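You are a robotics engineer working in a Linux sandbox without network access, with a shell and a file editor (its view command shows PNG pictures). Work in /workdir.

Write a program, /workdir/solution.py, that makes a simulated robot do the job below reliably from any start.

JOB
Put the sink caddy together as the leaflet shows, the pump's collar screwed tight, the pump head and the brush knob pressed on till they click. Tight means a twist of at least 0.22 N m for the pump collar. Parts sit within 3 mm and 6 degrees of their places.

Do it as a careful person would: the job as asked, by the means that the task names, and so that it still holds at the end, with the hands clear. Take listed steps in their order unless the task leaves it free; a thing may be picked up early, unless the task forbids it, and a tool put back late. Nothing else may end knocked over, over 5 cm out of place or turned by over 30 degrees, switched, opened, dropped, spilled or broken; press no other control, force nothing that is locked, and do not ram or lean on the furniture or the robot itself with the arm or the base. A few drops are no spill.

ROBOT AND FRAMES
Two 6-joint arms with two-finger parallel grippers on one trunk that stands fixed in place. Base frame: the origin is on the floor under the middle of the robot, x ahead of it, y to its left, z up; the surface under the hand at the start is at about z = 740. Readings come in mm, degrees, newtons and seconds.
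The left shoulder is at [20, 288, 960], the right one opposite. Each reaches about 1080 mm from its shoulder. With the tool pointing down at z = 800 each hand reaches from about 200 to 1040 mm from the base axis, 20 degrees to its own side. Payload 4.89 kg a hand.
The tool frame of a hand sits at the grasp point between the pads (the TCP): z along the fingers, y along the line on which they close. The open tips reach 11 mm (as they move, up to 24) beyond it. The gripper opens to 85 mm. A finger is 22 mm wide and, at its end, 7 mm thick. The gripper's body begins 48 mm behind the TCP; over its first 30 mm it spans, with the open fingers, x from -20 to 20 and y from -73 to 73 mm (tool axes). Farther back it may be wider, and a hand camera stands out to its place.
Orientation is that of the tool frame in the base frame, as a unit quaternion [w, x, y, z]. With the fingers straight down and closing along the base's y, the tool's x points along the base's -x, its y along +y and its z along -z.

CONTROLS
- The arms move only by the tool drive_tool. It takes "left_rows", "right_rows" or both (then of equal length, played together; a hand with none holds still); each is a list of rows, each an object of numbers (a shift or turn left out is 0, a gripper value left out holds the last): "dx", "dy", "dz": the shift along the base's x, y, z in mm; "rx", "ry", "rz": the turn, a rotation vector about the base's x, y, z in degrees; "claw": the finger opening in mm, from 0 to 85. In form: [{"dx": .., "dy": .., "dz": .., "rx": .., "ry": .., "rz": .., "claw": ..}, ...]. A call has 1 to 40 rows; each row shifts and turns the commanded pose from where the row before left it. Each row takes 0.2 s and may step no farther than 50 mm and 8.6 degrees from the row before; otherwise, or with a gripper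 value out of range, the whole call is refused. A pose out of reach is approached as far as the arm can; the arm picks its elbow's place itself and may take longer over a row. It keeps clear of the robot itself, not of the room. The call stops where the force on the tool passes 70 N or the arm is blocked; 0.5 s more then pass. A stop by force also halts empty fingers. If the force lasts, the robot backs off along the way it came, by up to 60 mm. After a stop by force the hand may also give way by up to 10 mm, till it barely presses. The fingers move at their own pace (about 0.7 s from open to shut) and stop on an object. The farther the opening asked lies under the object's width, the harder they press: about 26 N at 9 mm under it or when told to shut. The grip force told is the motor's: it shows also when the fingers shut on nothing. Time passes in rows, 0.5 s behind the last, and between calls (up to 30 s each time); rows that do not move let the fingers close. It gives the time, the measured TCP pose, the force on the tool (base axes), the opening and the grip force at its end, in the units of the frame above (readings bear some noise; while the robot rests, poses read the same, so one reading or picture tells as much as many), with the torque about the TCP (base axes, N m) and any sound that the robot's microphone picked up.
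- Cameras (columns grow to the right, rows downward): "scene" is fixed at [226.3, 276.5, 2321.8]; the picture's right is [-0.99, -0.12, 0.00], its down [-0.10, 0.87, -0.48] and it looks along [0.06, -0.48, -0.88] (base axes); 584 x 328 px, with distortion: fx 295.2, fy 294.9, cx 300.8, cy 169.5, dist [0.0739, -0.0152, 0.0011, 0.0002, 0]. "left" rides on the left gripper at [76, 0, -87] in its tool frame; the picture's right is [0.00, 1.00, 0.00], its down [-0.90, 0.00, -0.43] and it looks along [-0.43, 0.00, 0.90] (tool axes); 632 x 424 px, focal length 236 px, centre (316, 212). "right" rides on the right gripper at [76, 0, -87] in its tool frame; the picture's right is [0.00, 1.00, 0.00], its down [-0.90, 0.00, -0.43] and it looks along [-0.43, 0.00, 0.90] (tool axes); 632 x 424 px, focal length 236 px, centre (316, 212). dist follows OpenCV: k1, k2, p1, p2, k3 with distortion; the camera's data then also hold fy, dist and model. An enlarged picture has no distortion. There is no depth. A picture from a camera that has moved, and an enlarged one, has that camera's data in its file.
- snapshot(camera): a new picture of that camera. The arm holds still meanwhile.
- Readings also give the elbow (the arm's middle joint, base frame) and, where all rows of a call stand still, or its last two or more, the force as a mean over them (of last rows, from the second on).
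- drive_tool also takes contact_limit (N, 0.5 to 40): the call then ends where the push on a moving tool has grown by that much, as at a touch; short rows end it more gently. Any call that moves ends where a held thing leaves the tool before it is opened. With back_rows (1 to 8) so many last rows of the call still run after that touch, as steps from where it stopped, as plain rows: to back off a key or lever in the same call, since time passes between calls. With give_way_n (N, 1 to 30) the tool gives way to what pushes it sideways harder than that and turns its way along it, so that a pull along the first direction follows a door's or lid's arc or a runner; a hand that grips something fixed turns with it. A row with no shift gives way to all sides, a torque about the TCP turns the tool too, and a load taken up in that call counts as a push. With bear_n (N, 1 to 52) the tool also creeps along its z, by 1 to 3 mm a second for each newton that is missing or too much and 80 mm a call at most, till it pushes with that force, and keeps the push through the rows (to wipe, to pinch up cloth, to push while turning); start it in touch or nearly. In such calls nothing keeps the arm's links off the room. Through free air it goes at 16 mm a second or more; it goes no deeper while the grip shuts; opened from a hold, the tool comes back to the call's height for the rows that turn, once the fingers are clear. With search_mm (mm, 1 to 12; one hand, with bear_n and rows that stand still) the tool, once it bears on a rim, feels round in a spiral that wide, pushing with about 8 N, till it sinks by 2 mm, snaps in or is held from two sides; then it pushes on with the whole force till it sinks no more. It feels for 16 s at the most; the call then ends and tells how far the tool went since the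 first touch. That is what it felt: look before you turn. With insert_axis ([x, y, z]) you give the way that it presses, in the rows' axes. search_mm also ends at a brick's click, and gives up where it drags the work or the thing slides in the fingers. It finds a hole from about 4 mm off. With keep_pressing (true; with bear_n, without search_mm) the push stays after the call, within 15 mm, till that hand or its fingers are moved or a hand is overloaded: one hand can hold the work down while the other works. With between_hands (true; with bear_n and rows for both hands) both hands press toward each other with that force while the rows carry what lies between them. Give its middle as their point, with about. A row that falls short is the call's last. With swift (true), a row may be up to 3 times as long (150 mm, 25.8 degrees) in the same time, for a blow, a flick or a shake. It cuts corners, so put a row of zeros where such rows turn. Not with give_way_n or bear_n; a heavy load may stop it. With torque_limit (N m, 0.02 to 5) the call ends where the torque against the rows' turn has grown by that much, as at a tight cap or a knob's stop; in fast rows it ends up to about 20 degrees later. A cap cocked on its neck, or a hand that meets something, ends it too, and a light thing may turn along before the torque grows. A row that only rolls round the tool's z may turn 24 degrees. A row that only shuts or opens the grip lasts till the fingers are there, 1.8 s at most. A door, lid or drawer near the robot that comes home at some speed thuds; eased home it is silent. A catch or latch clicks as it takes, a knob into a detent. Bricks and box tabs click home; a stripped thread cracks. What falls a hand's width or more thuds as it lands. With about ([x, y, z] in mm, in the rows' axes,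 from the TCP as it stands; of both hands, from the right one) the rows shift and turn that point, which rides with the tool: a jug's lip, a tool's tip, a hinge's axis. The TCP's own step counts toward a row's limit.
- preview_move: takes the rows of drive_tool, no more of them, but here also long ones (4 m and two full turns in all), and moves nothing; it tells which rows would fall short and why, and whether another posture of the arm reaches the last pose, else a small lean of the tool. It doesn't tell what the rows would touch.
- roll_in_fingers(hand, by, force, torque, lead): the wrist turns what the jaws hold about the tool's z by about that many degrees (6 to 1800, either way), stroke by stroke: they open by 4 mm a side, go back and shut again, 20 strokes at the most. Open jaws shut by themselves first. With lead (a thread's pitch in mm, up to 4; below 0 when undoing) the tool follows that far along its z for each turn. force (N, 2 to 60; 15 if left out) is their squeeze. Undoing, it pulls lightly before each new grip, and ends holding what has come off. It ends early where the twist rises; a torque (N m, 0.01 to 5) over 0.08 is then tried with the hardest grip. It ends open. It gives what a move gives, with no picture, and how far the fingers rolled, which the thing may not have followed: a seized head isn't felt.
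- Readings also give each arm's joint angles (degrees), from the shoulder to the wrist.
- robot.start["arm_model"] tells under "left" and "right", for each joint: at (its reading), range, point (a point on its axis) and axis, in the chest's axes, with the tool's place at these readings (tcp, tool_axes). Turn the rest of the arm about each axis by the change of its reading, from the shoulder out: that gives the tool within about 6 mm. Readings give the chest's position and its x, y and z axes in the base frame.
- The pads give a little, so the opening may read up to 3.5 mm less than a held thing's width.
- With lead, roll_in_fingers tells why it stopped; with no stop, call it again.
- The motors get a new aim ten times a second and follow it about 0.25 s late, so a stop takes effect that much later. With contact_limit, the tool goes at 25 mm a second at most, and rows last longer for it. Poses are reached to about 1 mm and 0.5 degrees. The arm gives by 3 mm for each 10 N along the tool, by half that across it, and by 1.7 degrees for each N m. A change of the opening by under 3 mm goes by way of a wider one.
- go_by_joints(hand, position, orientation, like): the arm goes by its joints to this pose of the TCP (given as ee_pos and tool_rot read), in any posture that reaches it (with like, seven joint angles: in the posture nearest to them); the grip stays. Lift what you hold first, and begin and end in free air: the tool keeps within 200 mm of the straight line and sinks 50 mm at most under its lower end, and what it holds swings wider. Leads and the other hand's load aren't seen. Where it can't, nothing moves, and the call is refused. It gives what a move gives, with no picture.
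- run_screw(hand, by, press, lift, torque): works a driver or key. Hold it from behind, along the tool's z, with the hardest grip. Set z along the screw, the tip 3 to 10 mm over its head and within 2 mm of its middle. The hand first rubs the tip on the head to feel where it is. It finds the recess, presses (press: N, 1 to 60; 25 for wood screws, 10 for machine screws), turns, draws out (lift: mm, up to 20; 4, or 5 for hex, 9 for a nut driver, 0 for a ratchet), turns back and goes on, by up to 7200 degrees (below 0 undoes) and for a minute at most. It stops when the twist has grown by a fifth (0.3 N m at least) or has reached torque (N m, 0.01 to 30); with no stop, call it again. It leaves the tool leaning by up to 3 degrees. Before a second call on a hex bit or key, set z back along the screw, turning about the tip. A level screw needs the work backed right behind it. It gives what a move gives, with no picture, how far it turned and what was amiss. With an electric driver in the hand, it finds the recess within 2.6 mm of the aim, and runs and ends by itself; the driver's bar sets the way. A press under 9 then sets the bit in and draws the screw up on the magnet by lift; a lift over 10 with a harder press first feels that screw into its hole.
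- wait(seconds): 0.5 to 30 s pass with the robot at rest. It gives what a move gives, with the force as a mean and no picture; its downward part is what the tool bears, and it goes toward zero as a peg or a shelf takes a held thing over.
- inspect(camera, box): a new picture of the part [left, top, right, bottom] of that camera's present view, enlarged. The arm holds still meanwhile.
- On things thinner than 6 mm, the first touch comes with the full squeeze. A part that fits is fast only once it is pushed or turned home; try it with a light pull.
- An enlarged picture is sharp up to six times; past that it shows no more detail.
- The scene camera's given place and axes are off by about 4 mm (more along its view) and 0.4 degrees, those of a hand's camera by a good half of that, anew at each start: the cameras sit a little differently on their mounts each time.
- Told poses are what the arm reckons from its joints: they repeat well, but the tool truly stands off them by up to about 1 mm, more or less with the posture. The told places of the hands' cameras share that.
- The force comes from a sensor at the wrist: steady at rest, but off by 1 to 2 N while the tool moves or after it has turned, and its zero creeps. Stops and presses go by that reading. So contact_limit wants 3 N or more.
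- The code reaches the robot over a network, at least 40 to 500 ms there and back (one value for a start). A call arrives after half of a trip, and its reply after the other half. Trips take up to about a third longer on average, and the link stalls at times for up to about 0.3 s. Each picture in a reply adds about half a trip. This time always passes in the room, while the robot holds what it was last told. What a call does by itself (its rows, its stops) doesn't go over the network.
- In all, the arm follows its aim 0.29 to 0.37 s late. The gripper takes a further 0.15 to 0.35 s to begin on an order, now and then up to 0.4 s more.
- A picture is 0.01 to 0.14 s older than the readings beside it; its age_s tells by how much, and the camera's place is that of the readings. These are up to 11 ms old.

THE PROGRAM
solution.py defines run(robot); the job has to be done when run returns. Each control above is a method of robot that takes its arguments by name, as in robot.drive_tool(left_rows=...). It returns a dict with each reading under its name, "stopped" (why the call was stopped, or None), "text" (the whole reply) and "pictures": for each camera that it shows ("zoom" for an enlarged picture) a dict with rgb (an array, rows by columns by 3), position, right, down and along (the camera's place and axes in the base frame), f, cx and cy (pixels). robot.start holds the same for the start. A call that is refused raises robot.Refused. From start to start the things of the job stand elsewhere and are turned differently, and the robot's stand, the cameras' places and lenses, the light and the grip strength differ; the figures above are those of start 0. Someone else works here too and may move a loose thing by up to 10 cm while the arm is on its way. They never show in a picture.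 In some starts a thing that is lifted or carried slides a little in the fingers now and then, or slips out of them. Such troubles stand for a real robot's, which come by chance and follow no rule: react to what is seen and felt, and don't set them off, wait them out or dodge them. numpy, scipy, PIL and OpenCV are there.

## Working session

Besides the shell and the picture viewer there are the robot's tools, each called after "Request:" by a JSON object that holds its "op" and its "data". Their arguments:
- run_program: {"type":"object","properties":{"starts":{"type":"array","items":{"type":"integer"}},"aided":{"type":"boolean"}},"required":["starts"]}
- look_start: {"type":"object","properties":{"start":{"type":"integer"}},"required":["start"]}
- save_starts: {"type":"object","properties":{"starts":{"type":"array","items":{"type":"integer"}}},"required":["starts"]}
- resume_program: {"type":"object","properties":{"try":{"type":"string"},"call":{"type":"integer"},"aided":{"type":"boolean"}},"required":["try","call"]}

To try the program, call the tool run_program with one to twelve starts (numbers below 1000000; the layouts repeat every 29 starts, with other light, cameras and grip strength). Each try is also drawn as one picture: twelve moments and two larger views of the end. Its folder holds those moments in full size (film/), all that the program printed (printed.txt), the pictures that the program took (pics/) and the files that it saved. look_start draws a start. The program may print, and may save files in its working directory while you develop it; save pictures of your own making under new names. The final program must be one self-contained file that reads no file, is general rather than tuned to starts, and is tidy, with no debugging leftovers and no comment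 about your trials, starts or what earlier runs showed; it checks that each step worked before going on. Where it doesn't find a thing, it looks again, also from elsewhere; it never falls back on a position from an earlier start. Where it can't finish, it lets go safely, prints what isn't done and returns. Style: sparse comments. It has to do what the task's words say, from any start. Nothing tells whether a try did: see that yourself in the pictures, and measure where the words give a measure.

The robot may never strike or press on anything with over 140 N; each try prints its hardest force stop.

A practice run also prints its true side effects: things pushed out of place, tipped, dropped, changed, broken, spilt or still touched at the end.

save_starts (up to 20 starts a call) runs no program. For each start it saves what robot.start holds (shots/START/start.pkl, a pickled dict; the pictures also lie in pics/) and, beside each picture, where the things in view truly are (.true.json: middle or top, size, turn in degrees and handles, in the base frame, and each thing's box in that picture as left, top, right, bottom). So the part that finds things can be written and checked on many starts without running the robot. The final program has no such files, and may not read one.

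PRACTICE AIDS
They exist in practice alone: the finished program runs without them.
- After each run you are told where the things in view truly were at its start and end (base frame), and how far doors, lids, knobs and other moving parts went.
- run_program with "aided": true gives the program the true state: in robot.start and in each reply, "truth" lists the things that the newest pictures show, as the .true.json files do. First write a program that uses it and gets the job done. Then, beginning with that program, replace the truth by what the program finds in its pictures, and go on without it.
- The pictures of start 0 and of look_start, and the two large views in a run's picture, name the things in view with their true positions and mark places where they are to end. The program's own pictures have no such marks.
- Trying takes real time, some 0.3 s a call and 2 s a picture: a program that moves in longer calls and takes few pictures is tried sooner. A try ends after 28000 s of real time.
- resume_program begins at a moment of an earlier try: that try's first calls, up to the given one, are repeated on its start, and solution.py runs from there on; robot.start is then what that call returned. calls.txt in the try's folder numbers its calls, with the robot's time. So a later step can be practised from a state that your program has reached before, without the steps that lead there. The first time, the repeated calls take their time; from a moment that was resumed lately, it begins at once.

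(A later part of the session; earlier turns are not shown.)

```bash
cd /workdir && cat xexp2.py && cat build.sh && cat src/j_job.py
```

```text
def experiment(robot):
    robot=Spy(robot); st=dict(robot.start); st['pictures']={s:robot.snapshot(camera=s)['pictures'][s] for s in ('left','right')}; robot.start=st
    j=Job(robot); arm=j.arm; builtins.print([a.pose.p for a in j.arms])
    j.scene.inland=np.full(GROUND.shape[:2],300.); j.scene.field=np.full(GROUND.shape[:2]+(50,),300,np.float32)
    j.poses['caddy']=Pose((739,44,740),turn(Z,84))
    for n in ('bottle','seal','barrel','spring','piston','collar','head'):
        if n in FAST: j.fastened.add(n)
        j.poses[n]=j.seat(n); j.done.append(n)
    j.poses['head']=j.poses['head']+2.5*X
    def tell(w):
        robot.snapshot(camera='left'); builtins.print(w,*['%s %s t%s|'%(n,np.int32(Dev.truth[n]['centre']),Dev.truth[n]['tilt']) for n in ('collar','spring','piston','head') if n in Dev.fresh])
    def look():
        v=[j.look('head',[])]; v.append(j.look('head',v)); q,p=fit('head',[j.poses['head']],v,j.poses,(4,4,2,7,7,5)); j.poses['head']=p
        qc,pc=refine('collar',j.poses['collar'],Pose(j.poses['collar'].p),v,j.poses,(2,2,0,0,0,0))
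        builtins.print('  seen q%.2f'%q,p.p-pc.p,'lean',np.degrees(p.axis[:2])); tell('  free')
    def grab():
        t=j.seat('head'); c,s,g,k=plan_transfer(j.scene,[arm],'head',t,[arm]); j.take('head',s,k); return t
    def to(t,dx=0,dz=0,lean=0,yaw=0,force=6,step=1.5):
        r=arm.feel(Pose(t.p+(dx,0,dz),turn(Y,lean)@turn(Z,yaw)@t.R)@arm.in_hand.inv(),force,step); builtins.print('   to',dx,dz,lean,yaw,r,(arm.pose@arm.in_hand).p-t.p,arm.force)
    j.arm=j.arms[1]; j.use(arm); j.travel(Pose((650,110,1045),turn(Y,-16)@DOWN)); arm.calibrate(); arm.table_tint=None; arm.table_tint=arm.view_of(np.array([[731,-39,800.]]),120).table_tint; look()
    for k in range(4):
        if k: t=grab(); j.press(t); j.leave(); tell('old')
        j.tries['head']=2; j.regrips['head']=0; j.carry('head',j.seat); r=j.check('head'); tell('new %s'%r)
run=experiment
#!/bin/sh
cd /workdir; if [ "$1" = final ]; then cat src/*.py > solution.py; else cat src/*.py devlog.py $1 > solution.py; fi; python -m py_compile solution.py


# ---------------------------------------------------------------- the job

# Places and leans of the right hand from which the table is surveyed; the left hand's are their mirror images.
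SURVEY = ((490, -130, 15), (650, -110, 16), (800, -110, 25), (800, -350, 25), (650, -350, 16), (500, -360, 15))
SURVEY_SHIFTS = ((0, 0, 0), (-60, 50, -30), (-15, -60, 25))
SURVEY_BOXES = {-1: (20, 25, 350, 246), 1: (282, 25, 612, 246)}
FINDING_ORDER = 'caddy rack fin bottle brush knob grid head seal piston cup barrel collar spring'.split()
IN_RACK = {'fin': Pose((25, -30, 22)), 'barrel': Pose((25, 30, 22))}
HOPS = [0 * X] + [way * r * turn(Z, a) @ X for r, step in ((1.1, 60), (2.2, 36))
                  for a in range(0, 180, step) for way in (1, -1)]
PITCH, THREAD, NUDGE, TWIST = 3, 9, 1.5, 0.3
TRIES = 11


def credible(name, quality):
    return quality > (0.27 if name == 'spring' else 0.36)


class Job:
    def __init__(self, robot):
        self.robot = robot
        self.arms = [Arm(robot, 'left'), Arm(robot, 'right')]
        self.scene = Scene()
        self.poses = self.scene.poses
        self.done, self.fastened, self.mirages = [], set(), []
        self.shifts, self.tries, self.regrips = cycle(SURVEY_SHIFTS), Counter(), Counter()
        self.origin = self.fresh = None

    # ------------------------------------------------------------ moving

    def use(self, arm):
        if arm is not self.arm:
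            self.park(self.arm)
            self.arm, self.fresh = arm, None

    def use_nearer(self, name):
        self.use(self.arms[int(self.poses[name].p[1] < 0)])

    def park(self, arm):
        self.travel(Pose(np.array([390, -440, 1060]) * arm.mirror, turn(Y, -15) @ DOWN), arm)

    def travel(self, goal, arm=None):
        arm = arm or self.arm
        route = plan_route(self.scene, arm, goal)
        if route is None:
            raise Trouble(f'no clear way for the {arm.side} hand')
        arm.follow(route, 20 if arm.holding else 45)

    def rise(self, room):
        """Lifts the hand until it, and what it holds, has that much room."""
        arm = self.arm
        tools = arm.pose + np.arange(0, 160, 4)[:, None] * Z
        left = arm.posture(tools)[0]
        gap = np.where(left > min(left[0], 0) - 6, clearance(self.scene, arm, tools), -np.inf)
        arm.move(tools[np.minimum(gap, room).argmax()], 7)

    def withdraw(self):
        arm = self.arm
        arm.let_go(arm.opening + RELEASE)
        tools = stack([arm.pose.back(d) for d in range(0, STAND_OFF + 1, 10)])
        gap = clearance(self.scene, arm, tools)
        arm.move(tools[np.cumprod(gap > min(gap[0], 0) - 3).sum() - 1], 8)
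        self.rise(20)
        arm.set_fingers(OPEN)

    # ------------------------------------------------------------ looking

    def survey(self):
        views, shift = [], next(self.shifts)
        for arm in sorted(self.arms, key=lambda arm: arm is not self.arm):
            self.use(arm)
            own = []
            for x, y, lean in SURVEY:
                places = np.linspace((x, y, 1045), (x - 100, y, 1085), 5) + shift
                tools = Pose(places * arm.mirror, turn(Y, -lean) @ DOWN)
                tools = tools[(clearance(self.scene, arm, tools) > 15) & (arm.posture(tools)[0] > 0)]
                boxes = [box for side, box in SURVEY_BOXES.items()
                         if cell_of(places[0] * arm.mirror + (120, 110 * side, 0), self.scene.inland) > -60]
                if boxes and len(tools):
                    self.travel(tools[0])
                    if arm.calibration < 0.88:
                        arm.calibrate()
                    own += [arm.view(arm.picture(box)) for box in boxes]
            arm.table_tint = np.median([view.table_tint for view in (arm.first_view, *own)], 0)
            for view in own:
                view.camera = view.tool @ arm.mount
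            views += own
        return views

    def find(self, name, views, expected):
        """The likeliest pose of a thing in the survey's pictures; places that were disproved count for less."""
        def rated(fits):
            return [(quality - 0.3 * self.disproved(name, pose), pose) for quality, pose in fits if quality > 0.35]

        def near(guess):
            quality, pose = track(name, guess, best_views(views, name, guess, self.poses), self.poses)
            return quality * (lowest(name, pose) > guess.p[2] - 4), pose

        found, astray = [], self.tries[name] > 1
        if name in IN_RACK and 'rack' in self.poses:
            usual = self.poses['rack'] @ IN_RACK[name]
            found += [(0.4, usual), near(usual)]
        if astray and STEPS[name].parent in self.poses:
            found += [(0.36, self.seat(name))] + ([] if name == 'spring' else [near(self.seat(name))])
        found, rounds = rated(found), sightings(self.scene, name, views, expected)
        if astray and name in PALE and 'caddy' in self.poses:
            rounds = chain(rounds, sightings_on_caddy(self.scene, name, views))
        while best_of(found)[0] < (0.68 if astray else 0.55) and (fits := next(rounds, None)) is not None:
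            found += rated(fits)
        return best_of(found)[1]

    def in_place(self, name, views, others):
        pose = others[name]
        seen_from = best_views(views, name, pose, others)
        quality, now = refine(name, pose, level_frame(name, pose), seen_from, others, (2, 2, 1, 0, 0, 1))
        return quality > 0.5 and length(now.p - pose.p) < 3

    def take_stock(self):
        """Looks over the whole table and finds every thing that is not where it was last seen."""
        views = self.survey()
        before = dict(self.poses)
        for name in before:
            if name not in self.done and not self.in_place(name, views, before):
                del self.poses[name]
        if 'caddy' not in self.poses:
            for name in self.done:
                del self.poses[name]
        for name in FINDING_ORDER:
            if name in ('caddy', 'brush'):
                self.scene.map(views)
            pose = None if name in self.poses else self.find(name, views, before.get(name))
            if name == 'caddy' and name not in self.poses and name in before:
                move = Pose() if pose is None else pose @ before[name].inv()
                self.poses.update({seated: move @ before[seated] for seated in (name, *self.done)})
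            if pose is not None:
                self.poses[name] = pose
        self.scene.map(views)

    def look(self, name, earlier, slant=30):
        for tool in viewpoints(self.scene, self.arm, name, earlier, slant):
            route = plan_route(self.scene, self.arm, tool)
            if route is not None:
                self.arm.follow(route)
                return self.arm.view_of(self.poses[name].apply(SHAPES[name].skin), 16)
        self.mirages.append((name, self.poses[name].p))
        raise Trouble(f'cannot get a view of the {name}')

    def disproved(self, name, pose):
        return sum(other == name and length(place - pose.p) < 12 for other, place in self.mirages)

    def forget(self, name):
        """Gives up the place of a thing; a fitted part, which may have moved with the caddy, gets a second chance."""
        self.mirages.append((name, self.poses[name].p))
        if name in self.done and self.disproved(name, self.poses[name]) > 1:
            self.done.remove(name)
        if name not in self.done and (name != 'caddy' or not self.done):
            del self.poses[name]

    def measure(self, name):
        """Takes close pictures of a thing from several sides and fits its pose to them."""
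        views = [self.look(name, [])]
        for _ in range(2):
            views.append(self.look(name, views))
            if self.tries[name] > 1 and name not in self.done:
                quality, pose = tumbled(self.scene, name, views[-2:])
            else:
                quality, pose = track(name, self.poses[name], views[-2:], self.poses)
            if credible(name, quality * self.scene.apart(name, pose, views[-2:])):
                self.poses[name], self.fresh = pose, name
                return views[-2:]
        self.forget(name)
        raise Trouble(f'the {name} is not where it was')

    def look_at_held(self, around=np.zeros((0, 3)), bumped=False):
        arm, name = self.arm, self.arm.holding
        view = arm.view_of(np.r_[(arm.pose @ arm.in_hand).apply(SHAPES[name].skin), around], 10)
        quality, pose = track_held(name, view.tool @ arm.in_hand, view, self.poses, bumped)
        if quality > 0.2:
            arm.in_hand = view.tool.inv() @ pose
        view.held = {name: view.tool @ arm.in_hand}
        return view

    def shift_seen(self, name, view):
        """How far one picture shows a thing off its known place; None if it is not about there."""
        pose = self.poses[name]
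        if not sights([view], name, pose, self.poses, 300):
            return np.zeros(3)
        quality, now = refine(name, pose, level_frame(name, pose), [view], self.poses, (3, 3, 0.2, 0, 0, 0))
        return now.p - pose.p if credible(name, quality + 0.08) and length(now.p - pose.p) < 3 else None

    # ------------------------------------------------------------ carrying

    def take(self, name, start, grasp):
        arm, tool = self.arm, start.tool[grasp]
        arm.set_fingers(start.opening[grasp])
        self.travel(tool.back(STAND_OFF))
        if self.shift_seen(name, arm.view_of(self.poses[name].apply(SHAPES[name].skin), 16)) is None:
            raise Trouble(f'the {name} has moved')
        if arm.feel(tool, 6, 3) and length(arm.pose.p - tool.p) > 2.5:
            raise Trouble(f'the hand met something on its way to the {name}')
        if length(arm.pose.p - tool.p) > 0.8:
            arm.move(tool)
        in_hand = arm.pose.inv() @ start.part[grasp]
        arm.grip(name, start.width[grasp])
        arm.in_hand = in_hand + ((tool.inv() @ start.part[grasp]).p - in_hand.p) * Y
        self.origin = start.part[grasp]
        self.regrips[name] += self.sits(name, 3)

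    def lower(self, target, entry, slack, beyond):
        """Lowers the held part to within slack of the target, feeling for the way in where it is stopped."""
        arm = self.arm
        height, deepest, hops = entry + 4, np.inf, []
        centre = shift = np.zeros(3)
        for count in range(26):
            tool = target @ arm.in_hand.inv() + shift
            if arm.posture(stack([tool, tool + height * Z]))[0].min() < -10:
                raise Trouble(f'the {arm.holding} has swung too far in the fingers')
            arm.move_exactly(tool + height * Z)
            touched = arm.feel(tool + -beyond * Z, 8.5 if count and entry else 4)
            left = arm.pose.p[2] - tool.p[2]
            if not touched or left < slack:
                return
            arm.move(arm.pose + 2.5 * Z)
            if count % 5 == 0:
                self.look_at_held(bumped=True)
            height = (arm.pose @ arm.in_hand).p[2] - target.p[2]
            if left < deepest - 2:
                deepest, centre, hops = left, shift, HOPS[:None if entry else 1]
            if not hops:
                break
            shift = centre + turn(Z, target.yaw) @ hops.pop(0)
        raise Trouble(f'the {arm.holding} does not go in')

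    def set_down(self, target, entry=0):
        self.travel(target @ self.arm.in_hand.inv() + (entry + HOVER) * Z)
        self.look_at_held()
        self.lower(target, entry, 14, 1.5)
        self.leave()

    def leave(self):
        arm = self.arm
        if arm.holding:
            self.poses[arm.holding] = arm.pose @ arm.in_hand
        self.withdraw()

    # ------------------------------------------------------------ fitting

    def mooring(self, name):
        return FAST[name] if name in self.fastened else (STEPS[name].parent, STEPS[name].seat)

    def is_fast(self, name):
        return name in self.fastened or name not in FAST

    def level(self, name):
        parent, place = self.mooring(name)
        return place[2] + (self.level(parent) if parent in STEPS else TABLE)

    def seat(self, name):
        parent, place = self.mooring(name)
        x, y, _ = self.poses[parent].apply(place)
        return Pose((x, y, self.level(name)), turn(Z, self.poses['grid' if name == 'fin' else 'caddy'].yaw))

    def insert(self, name, target, drop):
        arm, step = self.arm, STEPS[name]
        self.travel(target @ arm.in_hand.inv() + (step.entry + HOVER) * Z)
        mouth = self.poses[step.parent].apply(SHAPES[step.parent].skin)
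        distance = length(mouth - self.seat(name).p - step.entry * Z)
        view = self.look_at_held(mouth[distance < distance.min() + (65 if step.parent == 'caddy' else 40)])
        shift = self.shift_seen(step.parent, view)
        if shift is None and self.shift_seen('caddy', view) is None:
            raise Trouble('the caddy has moved')
        if shift is not None:
            target += shift / 2
        if self.scene.gap(*arm.balls(target @ arm.in_hand.inv() + drop * Z, arm.opening)).min() < -4:
            raise Trouble(f'the {name} has slid too far in the fingers')
        arm.sounds.clear()
        if step.snaps:
            self.lower(target, step.entry, step.entry - 2.3, 0)
            self.press(target)
        else:
            slack = 4.5 if name == 'collar' else max(0.35 * step.entry - drop, 4.5)
            self.lower(target + drop * Z, step.entry - drop, slack, 0 if drop else 1.5)
        self.poses[name] = arm.pose @ arm.in_hand + -drop * Z
        if name == 'collar' and angle(arm.pose.axis, -Z) < 25:
            self.screw()
        self.withdraw()

    def press(self, target):
        """Presses the held part ever harder until it clicks, then fully home, and centres it within its play."""
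        arm, forces = self.arm, [13, 18, 25]
        home = arm.pose + (target.p - (arm.pose @ arm.in_hand).p) * Z

        def push(force):
            arm.feel(home + -force * Z, force, 0.8)
            arm.move(arm.pose + 0.5 * Z)

        while arm.holding not in self.fastened and not any('snap' in s or 'click' in s for s in arm.sounds):
            if not forces:
                raise Trouble(f'the {arm.holding} does not click')
            push(forces.pop(0))
        self.fastened.add(arm.holding)
        push(14)
        held, seat = arm.pose @ arm.in_hand, self.seat(arm.holding)
        R = seat.R if STEPS[arm.holding].period else align(held.axis, Z) @ held.R
        arm.feel(Pose((*seat.p[:2], held.p[2] + 0.3), R) @ arm.in_hand.inv(), 6)

    def counter_lean(self, seat):
        """Lifts the held head a little and sets it down just past upright, so that it does not tip back."""
        past = (seat.p - self.origin.p) * [0.5, 0.5, 0]
        tool = Pose(self.origin.p + 3 * past, align(Z, 60 * Z + past) @ seat.R) @ self.arm.in_hand.inv()
        for pose in (self.arm.pose + Z, tool + Z, tool):
            self.arm.feel(pose, 6)

    def screw(self):
        """Turns the held collar down its thread, stroke by stroke, until the twist is high enough."""
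        arm, centre, first = self.arm, self.poses['collar'].p, self.arm.pose
        width = arm.width
        thread = np.clip(centre[2] - self.seat('collar').p[2] + THREAD, 1, THREAD)

        def at(degrees, sunk):
            return first.turned(turn(-Z, degrees), centre) + -min(sunk, thread) * Z

        def limit(way):
            tools = stack([at(way * degrees, thread) for degrees in range(10, 130, 10)])
            gap = self.scene.gap(*arm.balls(tools, width + RELEASE), ['collar']).min(1)
            return way * 10 * np.cumprod((arm.posture(tools)[0] > 3) & (gap > 0)).sum()

        low, high = limit(-1), limit(1)
        free_run = (thread - 2) * 360 / PITCH
        now, turned, stopped = 0.0, 0.0, False
        for _ in range(120):
            sunk = min(turned * PITCH / 360, thread - 1)
            if now > high - (20 if stopped else 12):
                arm.let_go(width + RELEASE)
                arm.follow([at(a, sunk) for a in np.linspace(now, low, int(abs(now - low) / 8) + 2)[1:]])
                now = low
            if stopped:
                if self.tighten(centre, width, min(high - now, 28)):
                    self.fastened.add('collar')
                    return
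                way, stopped = 0, False
            else:
                if not arm.holding:
                    arm.move_exactly(at(now, sunk))
                    arm.grip('collar', width)
                swift = turned < free_run - 10
                way = min(high - now, free_run - turned if swift else 45)
                steps = np.linspace(0, way, int(way / (8 if swift else 1.3)) + 2)[1:]
                stopped = arm.follow([at(now + a, sunk + a * PITCH / 360) for a in steps],
                                     torque_limit=0.4 if swift else 0.13)
            way = wrap(-rotvec(arm.pose.R @ at(now + way / 2, 0).R.T)[2]) + way / 2
            now, turned = now + way, turned + way
            self.poses['collar'] = Pose(centre - min(turned * PITCH / 360, thread) * Z)
            if turned > free_run + 1000:
                break
        raise Trouble('the collar does not get tight')

    def tighten(self, centre, width, degrees):
        """Nudges the collar on; the twist is the wrist's torque less what it reads with the fingers open."""
        arm = self.arm
        arm.let_go(width + RELEASE)
        arm.drive([{}] * 3)
        idle = arm.moment[2]
        arm.grip('collar', width)
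        for _ in range(int(degrees / NUDGE)):
            arm.follow([arm.pose.turned(turn(-Z, NUDGE), centre)])
            if arm.moment[2] - idle > TWIST + 0.03:
                break
        loaded = arm.moment[2]
        arm.let_go(width + RELEASE)
        arm.drive([{}] * 3)
        return loaded - arm.moment[2] > TWIST

    def sits(self, name, leeway=1):
        """Whether a part, as last seen, is in its place."""
        step, pose, seat, middle = STEPS[name], self.poses[name], self.seat(name), SHAPES[name].height / 2 * Z
        off, lean = (pose.apply(middle) - seat.apply(middle)) / leeway, angle(pose.axis, Z)
        return (length(off[:2]) < {'piston': 1.1, 'brush': 1.7}.get(name, 2.2) and abs(off[2]) < 2.2
                and (min(lean, 180 - lean) if step.reversible else lean) < 4.5 * leeway
                and (not step.period or abs(wrap(pose.yaw - seat.yaw, step.period)) < 4.5 * leeway))

    def check(self, name):
        """Whether a part sits in its place, as seen from close by."""
        parent = self.mooring(name)[0]
        if name == 'spring':
            del self.poses[name]
            view = self.look(parent, [], 0)
            self.measure(parent)
            if coil_shows(self.poses[parent], view) < 0.06:
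                raise Trouble('the spring is not in the barrel')
            self.poses[name] = self.seat(name)
            return True
        views = self.measure(name)
        pose = self.poses[parent]
        quality, pose = refine(parent, pose, Pose(pose.p), views, self.poses, (2, 2, 0, 0, 0, 0))
        if quality > 0.5:
            self.poses[parent] = pose
        put_off = STEPS[name].snaps and self.regrips[name] > 2 and 'fin' not in self.done
        return self.sits(name, 2.5 if put_off else 1.25 if self.regrips[name] > 1 else 1)

    def carry(self, name, place):
        """One carry toward a place, which is asked for anew as things are measured; tells whether it got there."""
        parent, fitting, arms = self.mooring(name)[0], place == self.seat, self.arms
        for measured in (False, True):
            target = place(name)
            cost, *plan = plan_transfer(self.scene, self.arms, name, target, arms)
            if not np.isfinite(cost) and self.fresh != name:
                self.use_nearer(name)
                self.measure(name)
                return self.carry(name, place)
            if not np.isfinite(cost):
                self.forget(name)
                raise Trouble(f'no way to grasp the {name}')
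            start, goal, grasp = plan
            if not measured:
                self.use(start.arm)
                arms = [start.arm]
                if fitting and goal.pose is target and self.fresh != parent and not self.sits(name, 6):
                    self.measure(parent)
                self.measure(name)
        self.take(name, start, grasp)
        if name in self.fastened:
            self.press(target)
            if name == 'head':
                self.counter_lean(target)
            self.leave()
        elif name == 'collar' and length(self.poses[name].p - target.p + 4 * Z) < 10:
            self.screw()
            self.withdraw()
        else:
            del self.poses[name]
            self.rise(16)
            self.look_at_held()
            if fitting and goal.pose is target:
                self.insert(name, goal.part[grasp], goal.drop[grasp])
            else:
                self.set_down(goal.part[grasp])
        return goal.pose is target

    def in_the_way(self, name):
        """A loose part that lies on the named one, in its place, or so near that the fingers cannot get at it."""
        def graspable(part, *ignore):
            return any(np.isfinite(Reach(self.scene, arm, part, self.poses[part], ignore=ignore).cost).any()
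                       for arm in self.arms)

        loose = [other for other in STEPS if other != name and other in self.poses and other not in self.done]
        ends = stack([self.poses[name], self.seat(name)])
        P = (ends[:, None] + np.arange(4, 70, 5)[:, None] * Z).apply(SHAPES[name].skin)
        for other in loose:
            if SHAPES[other].distance(self.poses[other].local(P)).min() < -1.5:
                return other
        if not graspable(name):
            return next((other for other in loose if graspable(name, other) and graspable(other)), None)

    def aside(self, name):
        return resting(name, STEPS[name].rests[0], free_spots(self.scene, self.arms, name)[0])

    def advance(self, name):
        """Brings a part one move nearer to its place; tells whether it is seen to sit there."""
        for needed in ('caddy', name):
            if needed not in self.poses:
                raise Trouble(f'the {needed} is not in sight')
        if not self.done and not self.fresh:
            self.use_nearer('caddy')
            self.measure('caddy')
        if self.sits(name, 2) and self.is_fast(name):
            self.use_nearer(name)
            if self.check(name):
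                return True
        if self.in_the_way(name):
            self.use_nearer(name)
            self.measure(name)
        other = self.in_the_way(name)
        if other:
            self.carry(other, self.aside)
        return not other and self.carry(name, self.seat) and self.check(name) and self.is_fast(name)

    def recover(self):
        """Puts back what the hand holds, or else lowers it on the spot, and gets the hand clear."""
        arm, name = self.arm, self.arm.holding
        self.fresh = None
        with suppress(Trouble):
            if arm.loaded and name not in self.poses:
                self.rise(16)
                self.set_down(self.origin, 40 * (name in IN_RACK))
        with suppress(Trouble):
            if arm.loaded and name not in self.poses:
                arm.feel(arm.pose + (TABLE - lowest(name, arm.pose @ arm.in_hand)) * Z, 4)
        if arm.holding and not arm.loaded:
            self.poses.pop(name, None)
            arm.holding = None
        self.leave()

    def work(self):
        """Fits the missing parts in their order; tells whether all are in."""
        in_doubt = not self.poses
        while len(self.done) < len(STEPS):
            name = next(name for name in STEPS if name not in self.done)
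            self.tries[name] += 1
            if self.tries[name] > TRIES:
                return False
            try:
                if in_doubt or self.tries[name] % 6 == 0:
                    self.take_stock()
                in_doubt = False
                if self.advance(name):
                    self.done.append(name)
            except (Trouble, self.robot.Refused) as trouble:
                print(f'{name}: {trouble}')
                in_doubt = True
                with suppress(Trouble):
                    self.recover()
        return True

    def assemble(self):
        self.scene.map([arm.first_view for arm in self.arms])
        self.park(self.arms[1])
        while self.work() and self.origin is not None:
            # The head and the knob have play, so they are looked at again after the last grip.
            self.done, self.origin = [name for name in self.done if not STEPS[name].snaps], None
        self.park(self.arm)


def run(robot):
    job = Job(robot)
    try:
        job.assemble()
    except (Trouble, robot.Refused) as trouble:
        print(trouble)
    missing = [name for name in STEPS if name not in job.done]
    print(f'not done: {", ".join(missing)}' if missing else 'done')
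```

```bash
cd /workdir && cat xexp.py && tail -5 t24.txt; ps aux | grep python | head; ls runs 2>/dev/null | tail -8; ls -d */ | head -50
```

```text
def experiment(robot):
    robot=Spy(robot); st=dict(robot.start); st['pictures']={s:robot.snapshot(camera=s)['pictures'][s] for s in ('left','right')}; robot.start=st
    j=Job(robot); arm=j.arm; builtins.print([a.pose.p for a in j.arms])
    j.scene.inland=np.full(GROUND.shape[:2],300.); j.scene.field=np.full(GROUND.shape[:2]+(50,),300,np.float32)
    j.poses['caddy']=Pose((739,44,740),turn(Z,84))
    for n in ('bottle','seal','barrel','spring','piston','collar','head'):
        if n in FAST: j.fastened.add(n)
        j.poses[n]=j.seat(n); j.done.append(n)
    j.poses['head']=j.poses['head']+2.5*X
    def tell(w):
        robot.snapshot(camera='left'); builtins.print(w,*['%s %s t%s|'%(n,np.int32(Dev.truth[n]['centre']),Dev.truth[n]['tilt']) for n in ('collar','spring','piston','head') if n in Dev.fresh])
    def look():
        v=[j.look('head',[])]; v.append(j.look('head',v)); q,p=fit('head',[j.poses['head']],v,j.poses,(4,4,2,7,7,5)); j.poses['head']=p
        qc,pc=refine('collar',j.poses['collar'],Pose(j.poses['collar'].p),v,j.poses,(2,2,0,0,0,0))
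        builtins.print('  seen q%.2f'%q,p.p-pc.p,'lean',np.degrees(p.axis[:2])); tell('  free')
    def grab():
        t=j.seat('head'); c,s,g,k=plan_transfer(j.scene,[arm],'head',t,[arm]); j.take('head',s,k); return t
    def to(t,dx=0,dz=0,lean=0,yaw=0,force=6,step=1.5):
        r=arm.feel(Pose(t.p+(dx,0,dz),turn(Y,lean)@turn(Z,yaw)@t.R)@arm.in_hand.inv(),force,step); builtins.print('   to',dx,dz,lean,yaw,r,(arm.pose@arm.in_hand).p-t.p,arm.force)
    j.arm=j.arms[1]; j.use(arm); j.travel(Pose((650,110,1045),turn(Y,-16)@DOWN)); arm.calibrate(); arm.table_tint=None; arm.table_tint=arm.view_of(np.array([[731,-39,800.]]),120).table_tint; look()
    for way in WAYS:
        builtins.print('WAY',way); t=grab(); t=Pose((*t.p[:2],(arm.pose@arm.in_hand).p[2]),t.R)
        if way=='old': j.press(t)
        if way=='back': to(t,0,1); to(t,-1.2,1,-1); to(t,-1.2,0,-1)
        if way=='far': to(t,0,1); to(t,-2.5,1,-3); to(t,-2.5,-3,-3); to(t,-2.5,1,-3); to(t,-1,1,-.5); to(t,-1,0,-.5)
        if way=='drag':
            for _ in range(2): to(t,-1,1); to(t,-1,-3); to(t,1.2,-3); to(t,1.2,1)
            to(t,-1,1); to(t,-1,0)
        if way=='twist': to(t,0,1); to(t,0,-3); to(t,0,-3,0,90); to(t,0,1,0,90); to(t,0,1); to(t,0,0)
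        tell('  held'); arm.let_go(arm.opening+RELEASE); tell('  open'); j.poses['head']=t; j.withdraw(); robot.wait(seconds=20); look()
run=experiment
285 12s
287 12s
288 14s
346 15s fin q0.74 e3 collar q0.55 e1
347 14s
agent    17771  0.0  0.0   4320  2624 ?        S    18:14   0:00 grep python
053_start364
053_start365
054_start359
054_start362
055_start362
056_start362
057_start362
058_start362
__pycache__/
cases/
pics/
runs/
shots/
src/
src_v1/
start0/
view/
```

```bash
cd /workdir && pkill -f t24.py; for r in 055 056 057 058; do echo == $r; grep -v '^\[' runs/${r}_start362/printed.txt | cut -c1-210 | head -70; done; cat src/f_arm.py
```

```text
== 055
Traceback (most recent call last):
  File "solution.py", line 1956, in experiment
    look()
    ~~~~^^
  File "solution.py", line 1949, in look
    v=[j.look('head',[])]; v.append(j.look('head',v)); q,p=fit('head',[j.poses['head']],v,j.poses,(4,4,2,7,7,5)); j.poses['head']=p
                                    ~~~~~~^^^^^^^^^^
  File "solution.py", line 1884, in g
    r=f(*a,**k)
  File "solution.py", line 1465, in look
    self.arm.follow(route)
    ~~~~~~~~~~~~~~~^^^^^^^
  File "solution.py", line 1884, in g
    r=f(*a,**k)
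  File "solution.py", line 783, in follow
    touched = self.drive(rows + [{}, {}], **options)
  File "solution.py", line 771, in drive
    raise Trouble(stopped)
<run_path>.Trouble: stopped in row 4 (left hand): the force on the tool passed its limit at 84 N (the readings are from after the stop) (hand on the other arm); the commanded pose is now the measured one
== 056
  seen q0.73 [ 2.2  0.1 51.6] lean [ 4.  -1.5]
  free collar [731 -39 859] t0| piston [732 -39 881] t4| head [747 -40 906] t4|
WAY old
  held collar [731 -39 859] t0| piston [731 -39 881] t1| head [744 -40 906] t0|
  open collar [731 -39 859] t0| piston [732 -39 881] t4| head [747 -40 905] t4|
  seen q0.76 [ 2.1  0.1 51.6] lean [ 4.1 -0.6]
  free collar [731 -39 859] t0| piston [732 -39 881] t4| head [747 -40 905] t4|
WAY back
   to 0 1 0 0 False [0.  0.2 1.3] [ 0.1 -0.2 -0.7]
   to -1.2 1 -1 0 False [-1.6 -0.2  1. ] [ 0.1 -0.2  0.5]
   to -1.2 0 -1 0 False [-0.7  0.1  0. ] [ 0.5 -1.1 -0.3]
  held collar [730 -40 859] t0| piston [730 -39 881] t1| head [743 -40 907] t1|
  open collar [730 -40 859] t0| piston [731 -40 881] t2| head [745 -41 906] t2|
  seen q0.77 [ 1.1 -0.1 51.6] lean [ 2.1 -0.3]
  free collar [730 -40 859] t0| piston [731 -40 881] t2| head [745 -41 906] t2|
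WAY old
  held collar [730 -40 859] t0| piston [730 -39 881] t1| head [743 -41 906] t0|
  open collar [730 -40 859] t0| piston [732 -40 881] t4| head [747 -41 905] t4|
  seen q0.77 [ 2.3 -0.1 51.5] lean [ 4.1 -0.5]
  free collar [730 -40 859] t0| piston [732 -40 881] t4| head [747 -41 905] t4|
== 057
  seen q0.74 [ 2.3  0.  51.5] lean [ 3.8 -1.1]
  free collar [731 -39 859] t0| piston [732 -39 881] t4| head [747 -40 906] t4|
WAY back
   to 0 1 0 0 False [0.  0.6 0.5] [ 0.7 -0.3 -0.7]
   to -1.2 1 -1 0 False [-1.5 -0.3  0.8] [-0.5  0.4 -0.5]
   to -1.2 0 -1 0 False [-0.3 -0.2  0.1] [-0.5  0.   0.7]
  held collar [731 -40 859] t0| piston [731 -40 881] t1| head [744 -41 907] t1|
  open collar [730 -40 859] t0| piston [731 -40 881] t0| head [744 -42 906] t1|
  seen q0.77 [ 0.5 -0.5 51.1] lean [ 0.3 -0.1]
  free collar [730 -40 859] t0| piston [731 -40 881] t0| head [744 -42 906] t1|
WAY drag
   to -1 1 0 0 False [-0.4  0.   0.9] [0.2 0.1 0. ]
   to -1 -3 0 0 False [-0.7 -0.4 -0.5] [-0.3 -0.8  3.6]
   to 1.2 -3 0 0 True [ 0.9  0.2 -0.3] [-0.3  0.3  2.4]
   to 1.2 1 0 0 False [ 0.9  0.2 -0.1] [ 0.1 -0.3  0.2]
   to -1 1 0 0 False [ 0.1 -0.2  0.9] [ 0.2 -0.1  0. ]
   to -1 -3 0 0 False [-1.1 -0.6 -0.4] [ 1.3 -0.4  3.8]
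   to 1.2 -3 0 0 True [ 0.1 -0.1 -0.3] [-0.1  0.   1.3]
   to 1.2 1 0 0 False [ 1.   0.2 -0.1] [-1.  -0.4  0. ]
   to -1 1 0 0 False [-0.9 -0.3  1.4] [ 0.4  0.  -0.8]
   to -1 0 0 0 False [-1.  -0.2  0.2] [ 0.1 -0.5  0.8]
  held collar [730 -39 859] t0| piston [729 -39 881] t0| head [743 -41 906] t1|
  open collar [730 -40 859] t0| piston [732 -39 881] t5| head [747 -41 905] t5|
  seen q0.73 [ 2.7  0.1 51.6] lean [ 4.5 -0.6]
  free collar [730 -40 859] t0| piston [732 -39 881] t5| head [747 -41 905] t5|
WAY old
  held collar [730 -40 859] t0| piston [730 -39 881] t1| head [743 -41 906] t0|
  open collar [730 -40 859] t0| piston [732 -40 881] t5| head [747 -41 905] t5|
  seen q0.76 [ 2.6 -0.2 51.5] lean [ 4.8 -0.9]
  free collar [730 -40 859] t0| piston [732 -40 881] t5| head [747 -41 905] t5|
WAY twist
   to 0 1 0 0 False [-0.5  0.7  1. ] [ 0.  -0.7  0. ]
   to 0 -3 0 0 False [ 0.  -0.5 -0.4] [0.3 0.4 4.4]
   to 0 -3 0 90 True [ 0.7 -0.3 -0.4] [ 1.8 -2.1  1.4]
   to 0 1 0 90 False [0.2 0.3 0.3] [ 2.  -0.8  0. ]
   to 0 1 0 0 False [ 0.  -0.6  1.8] [-3.4  3.3 -0.6]
   to 0 0 0 0 False [-0.2  0.1  0.3] [-0.6  0.3  0.3]
  held collar [730 -39 859] t0| piston [730 -39 881] t0| head [743 -40 907] t0|
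  open collar [730 -39 859] t0| piston [732 -39 881] t4| head [747 -41 905] t4|
  seen q0.76 [ 2.4 -0.3 51.5] lean [ 4.2 -0.8]
  free collar [730 -39 859] t0| piston [732 -39 881] t4| head [747 -41 905] t4|
WAY old
  held collar [730 -39 859] t0| piston [730 -39 881] t0| head [743 -40 906] t0|
  open collar [730 -39 859] t0| piston [732 -39 881] t5| head [747 -41 905] t5|
  seen q0.77 [ 2.5 -0.4 51.5] lean [ 4.5 -0.2]
  free collar [730 -39 859] t0| piston [732 -39 881] t5| head [747 -41 905] t5|
== 058
  seen q0.76 [ 2.3 -0.  51.8] lean [ 4.4 -1.2]
  free collar [731 -39 859] t0| piston [732 -39 881] t4| head [747 -40 906] t4|
new False collar [731 -39 859] t0| piston [732 -39 881] t4| head [747 -41 905] t5|
old collar [731 -39 859] t0| piston [732 -39 881] t4| head [748 -40 905] t5|
new False collar [731 -39 859] t0| piston [732 -39 881] t3| head [747 -41 906] t3|
old collar [731 -39 859] t0| piston [733 -39 881] t5| head [748 -41 905] t5|
new False collar [731 -40 859] t0| piston [732 -40 881] t3| head [747 -42 906] t3|
old collar [731 -40 859] t0| piston [732 -40 881] t4| head [747 -41 905] t4|
new True collar [731 -40 859] t0| piston [732 -40 881] t2| head [746 -41 906] t2|


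# ---------------------------------------------------------------- an arm

ARM_BASE, REACH = np.array([60, -420, 960.0]), 806
WRIST_RADII = np.array([64, 50, 64, 50, 64, 50, 50, 50.0])


class Arm:
    def __init__(self, robot, side):
        self.robot, self.side = robot, side
        self.mirror = np.array([1, 1 if side == 'right' else -1, 1])
        self.mount, self.calibration, self.table_tint = CAMERA, 0, None
        self.holding, self.in_hand, self.width = None, None, 0
        self.sounds = []
        self.read(robot.start)
        self.first_view = self.view(robot.start['pictures'][side])
        self.table_tint = self.first_view.table_tint

    def read(self, reply):
        w, x, y, z = reply[f'{self.side}_tool_rot']
        self.pose = Pose(reply[f'{self.side}_ee_pos'], Rotation.from_quat([x, y, z, w]).as_matrix())
        self.opening = min(reply[f'{self.side}_grip_width'], OPEN)
        self.moment = np.array(reply[f'{self.side}_moment'])

    @property
    def loaded(self):
        return self.holding is not None and self.opening >= self.width - 4

    def posture(self, tool):
        """For tool poses: what is left to the arm's limits, the wrist's roll, and points along wrist and forearm."""
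        z, x = tool.axis * self.mirror, tool.R[..., 0] * self.mirror
        third = tool.p * self.mirror - 242 * z - ARM_BASE
        out = length(third[..., :2])
        pan = np.arctan2(third[..., 1], third[..., 0]) - np.arcsin(133.3 / np.maximum(out, 134))
        across = np.stack([-np.sin(pan), np.cos(pan), 0 * pan], -1)
        link = unit(np.cross(z, across))
        second = third - 99.7 * link
        first = second - 133.3 * across
        roll = np.degrees(np.arctan2((np.cross(link, -x) * z).sum(-1), -(x * link).sum(-1))) * self.mirror[1]
        span, toward = length(first), unit(first)
        bend = np.arccos(np.clip((span ** 2 + 392 ** 2 - 425 ** 2) / (2 * 392 * span), -1, 1))[..., None]
        forearm = np.cross(toward, across) * np.sin(bend) - toward * np.cos(bend)
        points = [third, (third + second) / 2, second, (second + first) / 2]
        points = np.stack(points + [first + d * forearm for d in (0, 70, 140, 210)], -2)
        left = np.min([REACH - span, 3 * (out - 250), 3 * (third[..., 0] - 150), 3 * (166 - abs(roll))], 0)
        return left, roll, (points + ARM_BASE) * self.mirror

    def balls(self, tool, opening):
        hand = hand_balls(round(opening))
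        centres = np.concatenate([tool.apply(hand[:, :3]), self.posture(tool)[2]], -2)
        return centres, np.r_[hand[:, 3] + hand[:, 4], WRIST_RADII]

    def between(self, a, b, step):
        """Poses on the straight way from a to b, on which the wrist rolls within its range."""
        twist = heading(((align(a.axis, b.axis) @ a.R).T @ b.R)[:, 0])
        roll = self.posture(b)[1] - self.posture(a)[1]
        twist = roll + wrap(twist - roll)
        count = int(max(length(b.p - a.p) / step, np.hypot(twist, 1.3 * angle(a.axis, b.axis)) / 8)) + 1
        return stack([Pose(a.p + s * (b.p - a.p),
                           align(a.axis, a.axis + s * (b.axis - a.axis)) @ a.R @ turn(Z, s * twist))
                      for s in np.linspace(0, 1, count + 1)])

    def drive(self, rows, **options):
        """Plays the rows; tells whether a limit among the options ended them."""
        for k in range(0, len(rows), 40):
            reply = self.robot.drive_tool(**{f'{self.side}_rows': rows[k:k + 40]}, **options)
            self.read(reply)
            self.sounds.append(str(reply.get('heard')))
            stopped = reply['stopped'] or ''
            if self.holding and (not self.loaded or 'left the tool' in stopped):
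                raise Trouble(f'the {self.holding} slipped')
            if stopped and 'asked' not in stopped:
                raise Trouble(stopped)
            if stopped:
                return True
        return False

    def follow(self, poses, step=45, **options):
        rows, last = [], self.pose
        for pose in poses:
            move = np.r_[pose.p - last.p, rotvec(pose.R @ last.R.T)]
            count = int(max(length(move[:3]) / step, length(move[3:]) / 8.5)) + 1
            rows += [dict(zip(('dx', 'dy', 'dz', 'rx', 'ry', 'rz'), (move / count).tolist()))] * count
            last = pose
        touched = self.drive(rows + [{}, {}], **options)
        if not touched and length(self.pose.p - last.p) > 12:
            raise Trouble(f'the {self.side} arm fell short')
        return touched

    def move(self, pose, step=45, **options):
        return self.follow(self.between(self.pose, pose, step)[1:], step, **options)

    def move_exactly(self, pose, step=15):
        for _ in range(2):
            self.move(pose, step)
            if length((self.pose.p - pose.p) * [1, 1, 0.4]) < 0.55:
                break

    def feel(self, pose, force, step=1.5):
        return self.move(pose, step, contact_limit=force)

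    def grip(self, name, width):
        self.drive([{'claw': 0.0}])
        self.drive([{}, {}])
        if not -3.5 < self.opening - width < 2.5:
            raise Trouble(f'the fingers missed the {name}')
        self.holding, self.width = name, self.opening

    def set_fingers(self, opening):
        opening = float(min(opening, OPEN))
        if abs(opening - self.opening) > 1:
            self.drive([{'claw': opening}])

    def let_go(self, opening):
        self.holding = None
        self.set_fingers(opening)

    def picture(self, box):
        box = [float(v) for v in box]
        for _ in range(3):
            picture = self.robot.inspect(camera=self.side, box=box)['pictures']['zoom']
            if np.percentile(picture['rgb'], 80) > 55:
                break
        return picture

    def box_round(self, P, margin):
        """The part of the picture that shows points given in the tool's frame."""
        q = self.mount.local(P)
        uv = q[:, :2] / np.maximum(q[:, 2:], 20) * FOCAL + PICTURE / 2
        share = ((np.ptp(uv, axis=0) + 2 * margin * FOCAL / np.median(q[:, 2])) / PICTURE).max()
        half = np.clip(share, 1 / 6, 0.9) * PICTURE / 2
        middle = np.clip((uv.min(0) + uv.max(0)) / 2, half, PICTURE - half)
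        return np.r_[middle - half, middle + half]

    def view(self, picture):
        axes = np.array([picture[key] for key in ('right', 'down', 'along')]).T
        tool = Pose(self.pose.p, Rotation.from_matrix(axes @ CAMERA.R.T).as_matrix())
        return View(picture, tool, self.mount, self.opening, self.table_tint)

    def view_of(self, P, margin):
        return self.view(self.picture(self.box_round(self.pose.local(P), margin)))

    def calibrate(self):
        pictures = [self.picture(self.box_round([(0, y, 0)], 28)) for y in (46, -46)]
        mount, support = calibrate(pictures, self.opening)
        if support > self.calibration:
            self.mount, self.calibration = mount, support
```

```bash
cd /workdir && grep -n "piston\|'head'\|collar\|barrel\|spring" src/b_parts.py | cut -c1-220; grep -n "def track" -A28 src/e_fit.py | head -90; grep -n "def tumbled" -A25 src/g_scene2.py src/g_scene.py | head -50; grep -n "^\[" runs/058_start362/printed.txt | cut -c1-200 | head -60
```

```text
19:    'barrel': Shape([lathe((3.1, 0), (3.1, 47), (9.85, 52.5), (9.85, 100)),
22:    'spring': Shape([lathe((5.55, 0), (5.55, 33.5))]),
23:    'piston': Shape([lathe((5.5, 0), (6.25, 0.8), (6.25, 14)), lathe((4.5, 14), (4.5, 49), (3.5, 50))]),
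24:    'collar': Shape([lathe((17.8, 0), (18.3, 0.5), (18.3, 26.3), (18, 26.4), (18, 29))],
26:    'head': Shape([lathe((13, 0), (13, 19.8), (10.8, 22)),
65:    'barrel': Fitting('bottle', (0, 0, 16), 100, 46, [(102, 28, 90), (84, 19, 90), (70, 19, 90)], (84, 180)),
66:    'spring': Fitting('barrel', (0, 0, 55), 49, 38, [(27, 11.1, 90)], reversible=True),
67:    'piston': Fitting('barrel', (0, 0, 89), 15, 0, [(40, 9, 90), (31, 9, 90), (7, 12.5, 90, 4),
69:    'collar': Fitting('barrel', (0, 0, 87), 52, 0, [(16, 36.5, 90)], (0, 90, 180)),
70:    'head': Fitting('piston', (0, 0, 39), 11, 0,
85:FAST = {'collar': ('bottle', (0, 0, 94)), 'head': ('collar', (0, 0, 50)), 'knob': ('cup', (0, 0, 50))}
123:def track(name, pose, views, others):
124-    """Fits a resting part anew; a tilt or a wider move has to fit clearly better to be believed."""
125-    upright = not lying(pose.R)
126-    if upright:
127-        pose = pose.turned(align(pose.axis, np.sign(pose.axis[2]) * Z), pose.apply(SHAPES[name].bulk))
128-    pitch, yaw = 0 if upright else 4, 0 if upright and name in STEPS and not STEPS[name].period else 5
129-    quality, pose = fit(name, [pose], views, others, (4, 4, 2, 0, pitch, yaw))
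130-    for spread in ((11, 11, 11, 0, 2 * pitch, 3 * yaw), (4, 4, 4, 14, 14, yaw)):
131-        if quality < 0.72:
132-            better, other = fit(name, [pose], views, others, spread)
133-            if better > quality + 0.08:
134-                quality, pose = better, other
135-    return quality, pose + max(TABLE - lowest(name, pose), 0) * Z
136-
137-
138:def track_held(name, pose, view, others, bumped=False):
139-    """Fits a part in the fingers, where it may have slid down or, above all after a bump, swung."""
140-    frame = view.tool.back(8 - tip_reach(view.opening))
141-    roll = 10 if name == 'head' else 0.4
142-    rock = 0.4 + roll * (1 - abs(frame.axis @ pose.axis))
143-    firm = refine(name, pose, frame, [view], others, (1, 0.8, 0.7, rock, 0.4, roll))
144-    plumb = Pose(frame.p, align(frame.axis, -Z) @ frame.R)
145-    loose = [refine(name, firm[1], frame, [view], others, (3, 0.8, 3, 2, 5, max(roll, 2))),
146-             fit(name, [pose + -d * Z for d in range(-4, 20, 4)], [view], others, (0.8, 0.8, 3, 0.6, 0.6, roll), plumb),
147-             fit(name, [pose], [view], others, (8, 0.8, 10, 2, 16, max(roll, 2)), frame)]
148-
149-    def doubt(slid):
150-        way = slid.apply(SHAPES[name].skin) - pose.apply(SHAPES[name].skin)
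151-        return 0.04 + min(length(way - 0.9 * way.mean(0) * Z).mean(), 7) * (0.022 if bumped else 0.055)
152-
153-    return best_of([firm] + [(quality - doubt(slid), slid) for quality, slid in loose])
154-
155-
156-def coil_shows(barrel, view):
157-    """By how much a ring at the height of the spring's top is brighter than the barrel's bore on either side."""
158-    shifts = np.arange(-2, 2.1, 0.25)
159-    rings = np.array([bore(r, 88)[:, 0] for r in (5, 4, 6)]) + lattice(shifts, shifts, 0)[:, None, None]
160-    rings = rings[:, :, ~SHAPES['barrel'].hides(bore(5.5, 88)[:, 0], barrel.local(view.camera.p))]
161-    coil, inner, outer = tints(view.rgb(view.project(barrel.apply(rings))))[..., 2].sum(2).T / max(rings.shape[2], 1)
162-    return (coil - np.maximum(inner, outer)).max()
src/g_scene2.py:22:def tumbled(scene, name, views):
src/g_scene2.py-23-    """Fits a part that may have fallen: in each way to rest on the table, then turned anyhow, then end for end."""
src/g_scene2.py-24-    shape, step, last = SHAPES[name], STEPS[name], scene.poses[name]
src/g_scene2.py-25-    found = [track(name, last, views, scene.poses)]
src/g_scene2.py-26-
src/g_scene2.py-27-    def consider(guesses, spread, doubt, by_colour=False):
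src/g_scene2.py-28-        quality, pose = fit(name, guesses, views, scene.poses, spread, by_colour=by_colour)
src/g_scene2.py-29-        if quality > 0.45 and scene.has_room(name, pose, 0.04) and lowest(name, pose) > TABLE - 3:
src/g_scene2.py-30-            found.append((quality - doubt, pose))
src/g_scene2.py-31-
src/g_scene2.py-32-    reach, middle = 3.3 + shape.radius / 9, last.apply(shape.bulk)
src/g_scene2.py-33-    for R, spot in product(step.rests, middle + 1.8 * reach * lattice((-1, 0, 1), (-1, 0, 1), 0)):
src/g_scene2.py-34-        period = 360 if lying(R) else step.period
src/g_scene2.py-35-        consider([resting(name, turn(Z, yaw) @ R, spot) for yaw in range(0, period or 1, 30)],
src/g_scene2.py-36-                 (reach, reach, 1, 0, 2 * lying(R), 17 * (period > 0)), 0.05)
src/g_scene2.py-37-    for rise in (0, 12, -12):
src/g_scene2.py-38-        if best_of(found)[0] < 0.58:
src/g_scene2.py-39-            consider([Pose(middle + rise * Z - R @ shape.bulk, R) for R in all_turns(step.period)],
src/g_scene2.py-40-                     (8, 8, 8, 16, 16, 16), 0.1, by_colour=True)
src/g_scene2.py-41-    consider([best_of(found)[1] @ Pose(share * shape.height * Z, turn(Y, 180)) for share in np.arange(0.7, 1.6, 0.06)],
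src/g_scene2.py-42-             (3, 3, 3, 6, 6, 6), 0.04)
src/g_scene2.py-43-    # The plainer end of a part fits pictures of either end, so it has to fit clearly better.
src/g_scene2.py-44-    upside_down = {'collar': 0.15, 'cup': -0.1, 'brush': -0.1}.get(name, 0)
src/g_scene2.py-45-    return max(found, key=lambda entry: entry[0] + upside_down * (entry[1].axis[2] < -0.9))
src/g_scene2.py-46-
src/g_scene2.py-47-
1:[array([ 390.2,  441.4, 1058.8]), array([783.6, -49.5, 978.7])]
```

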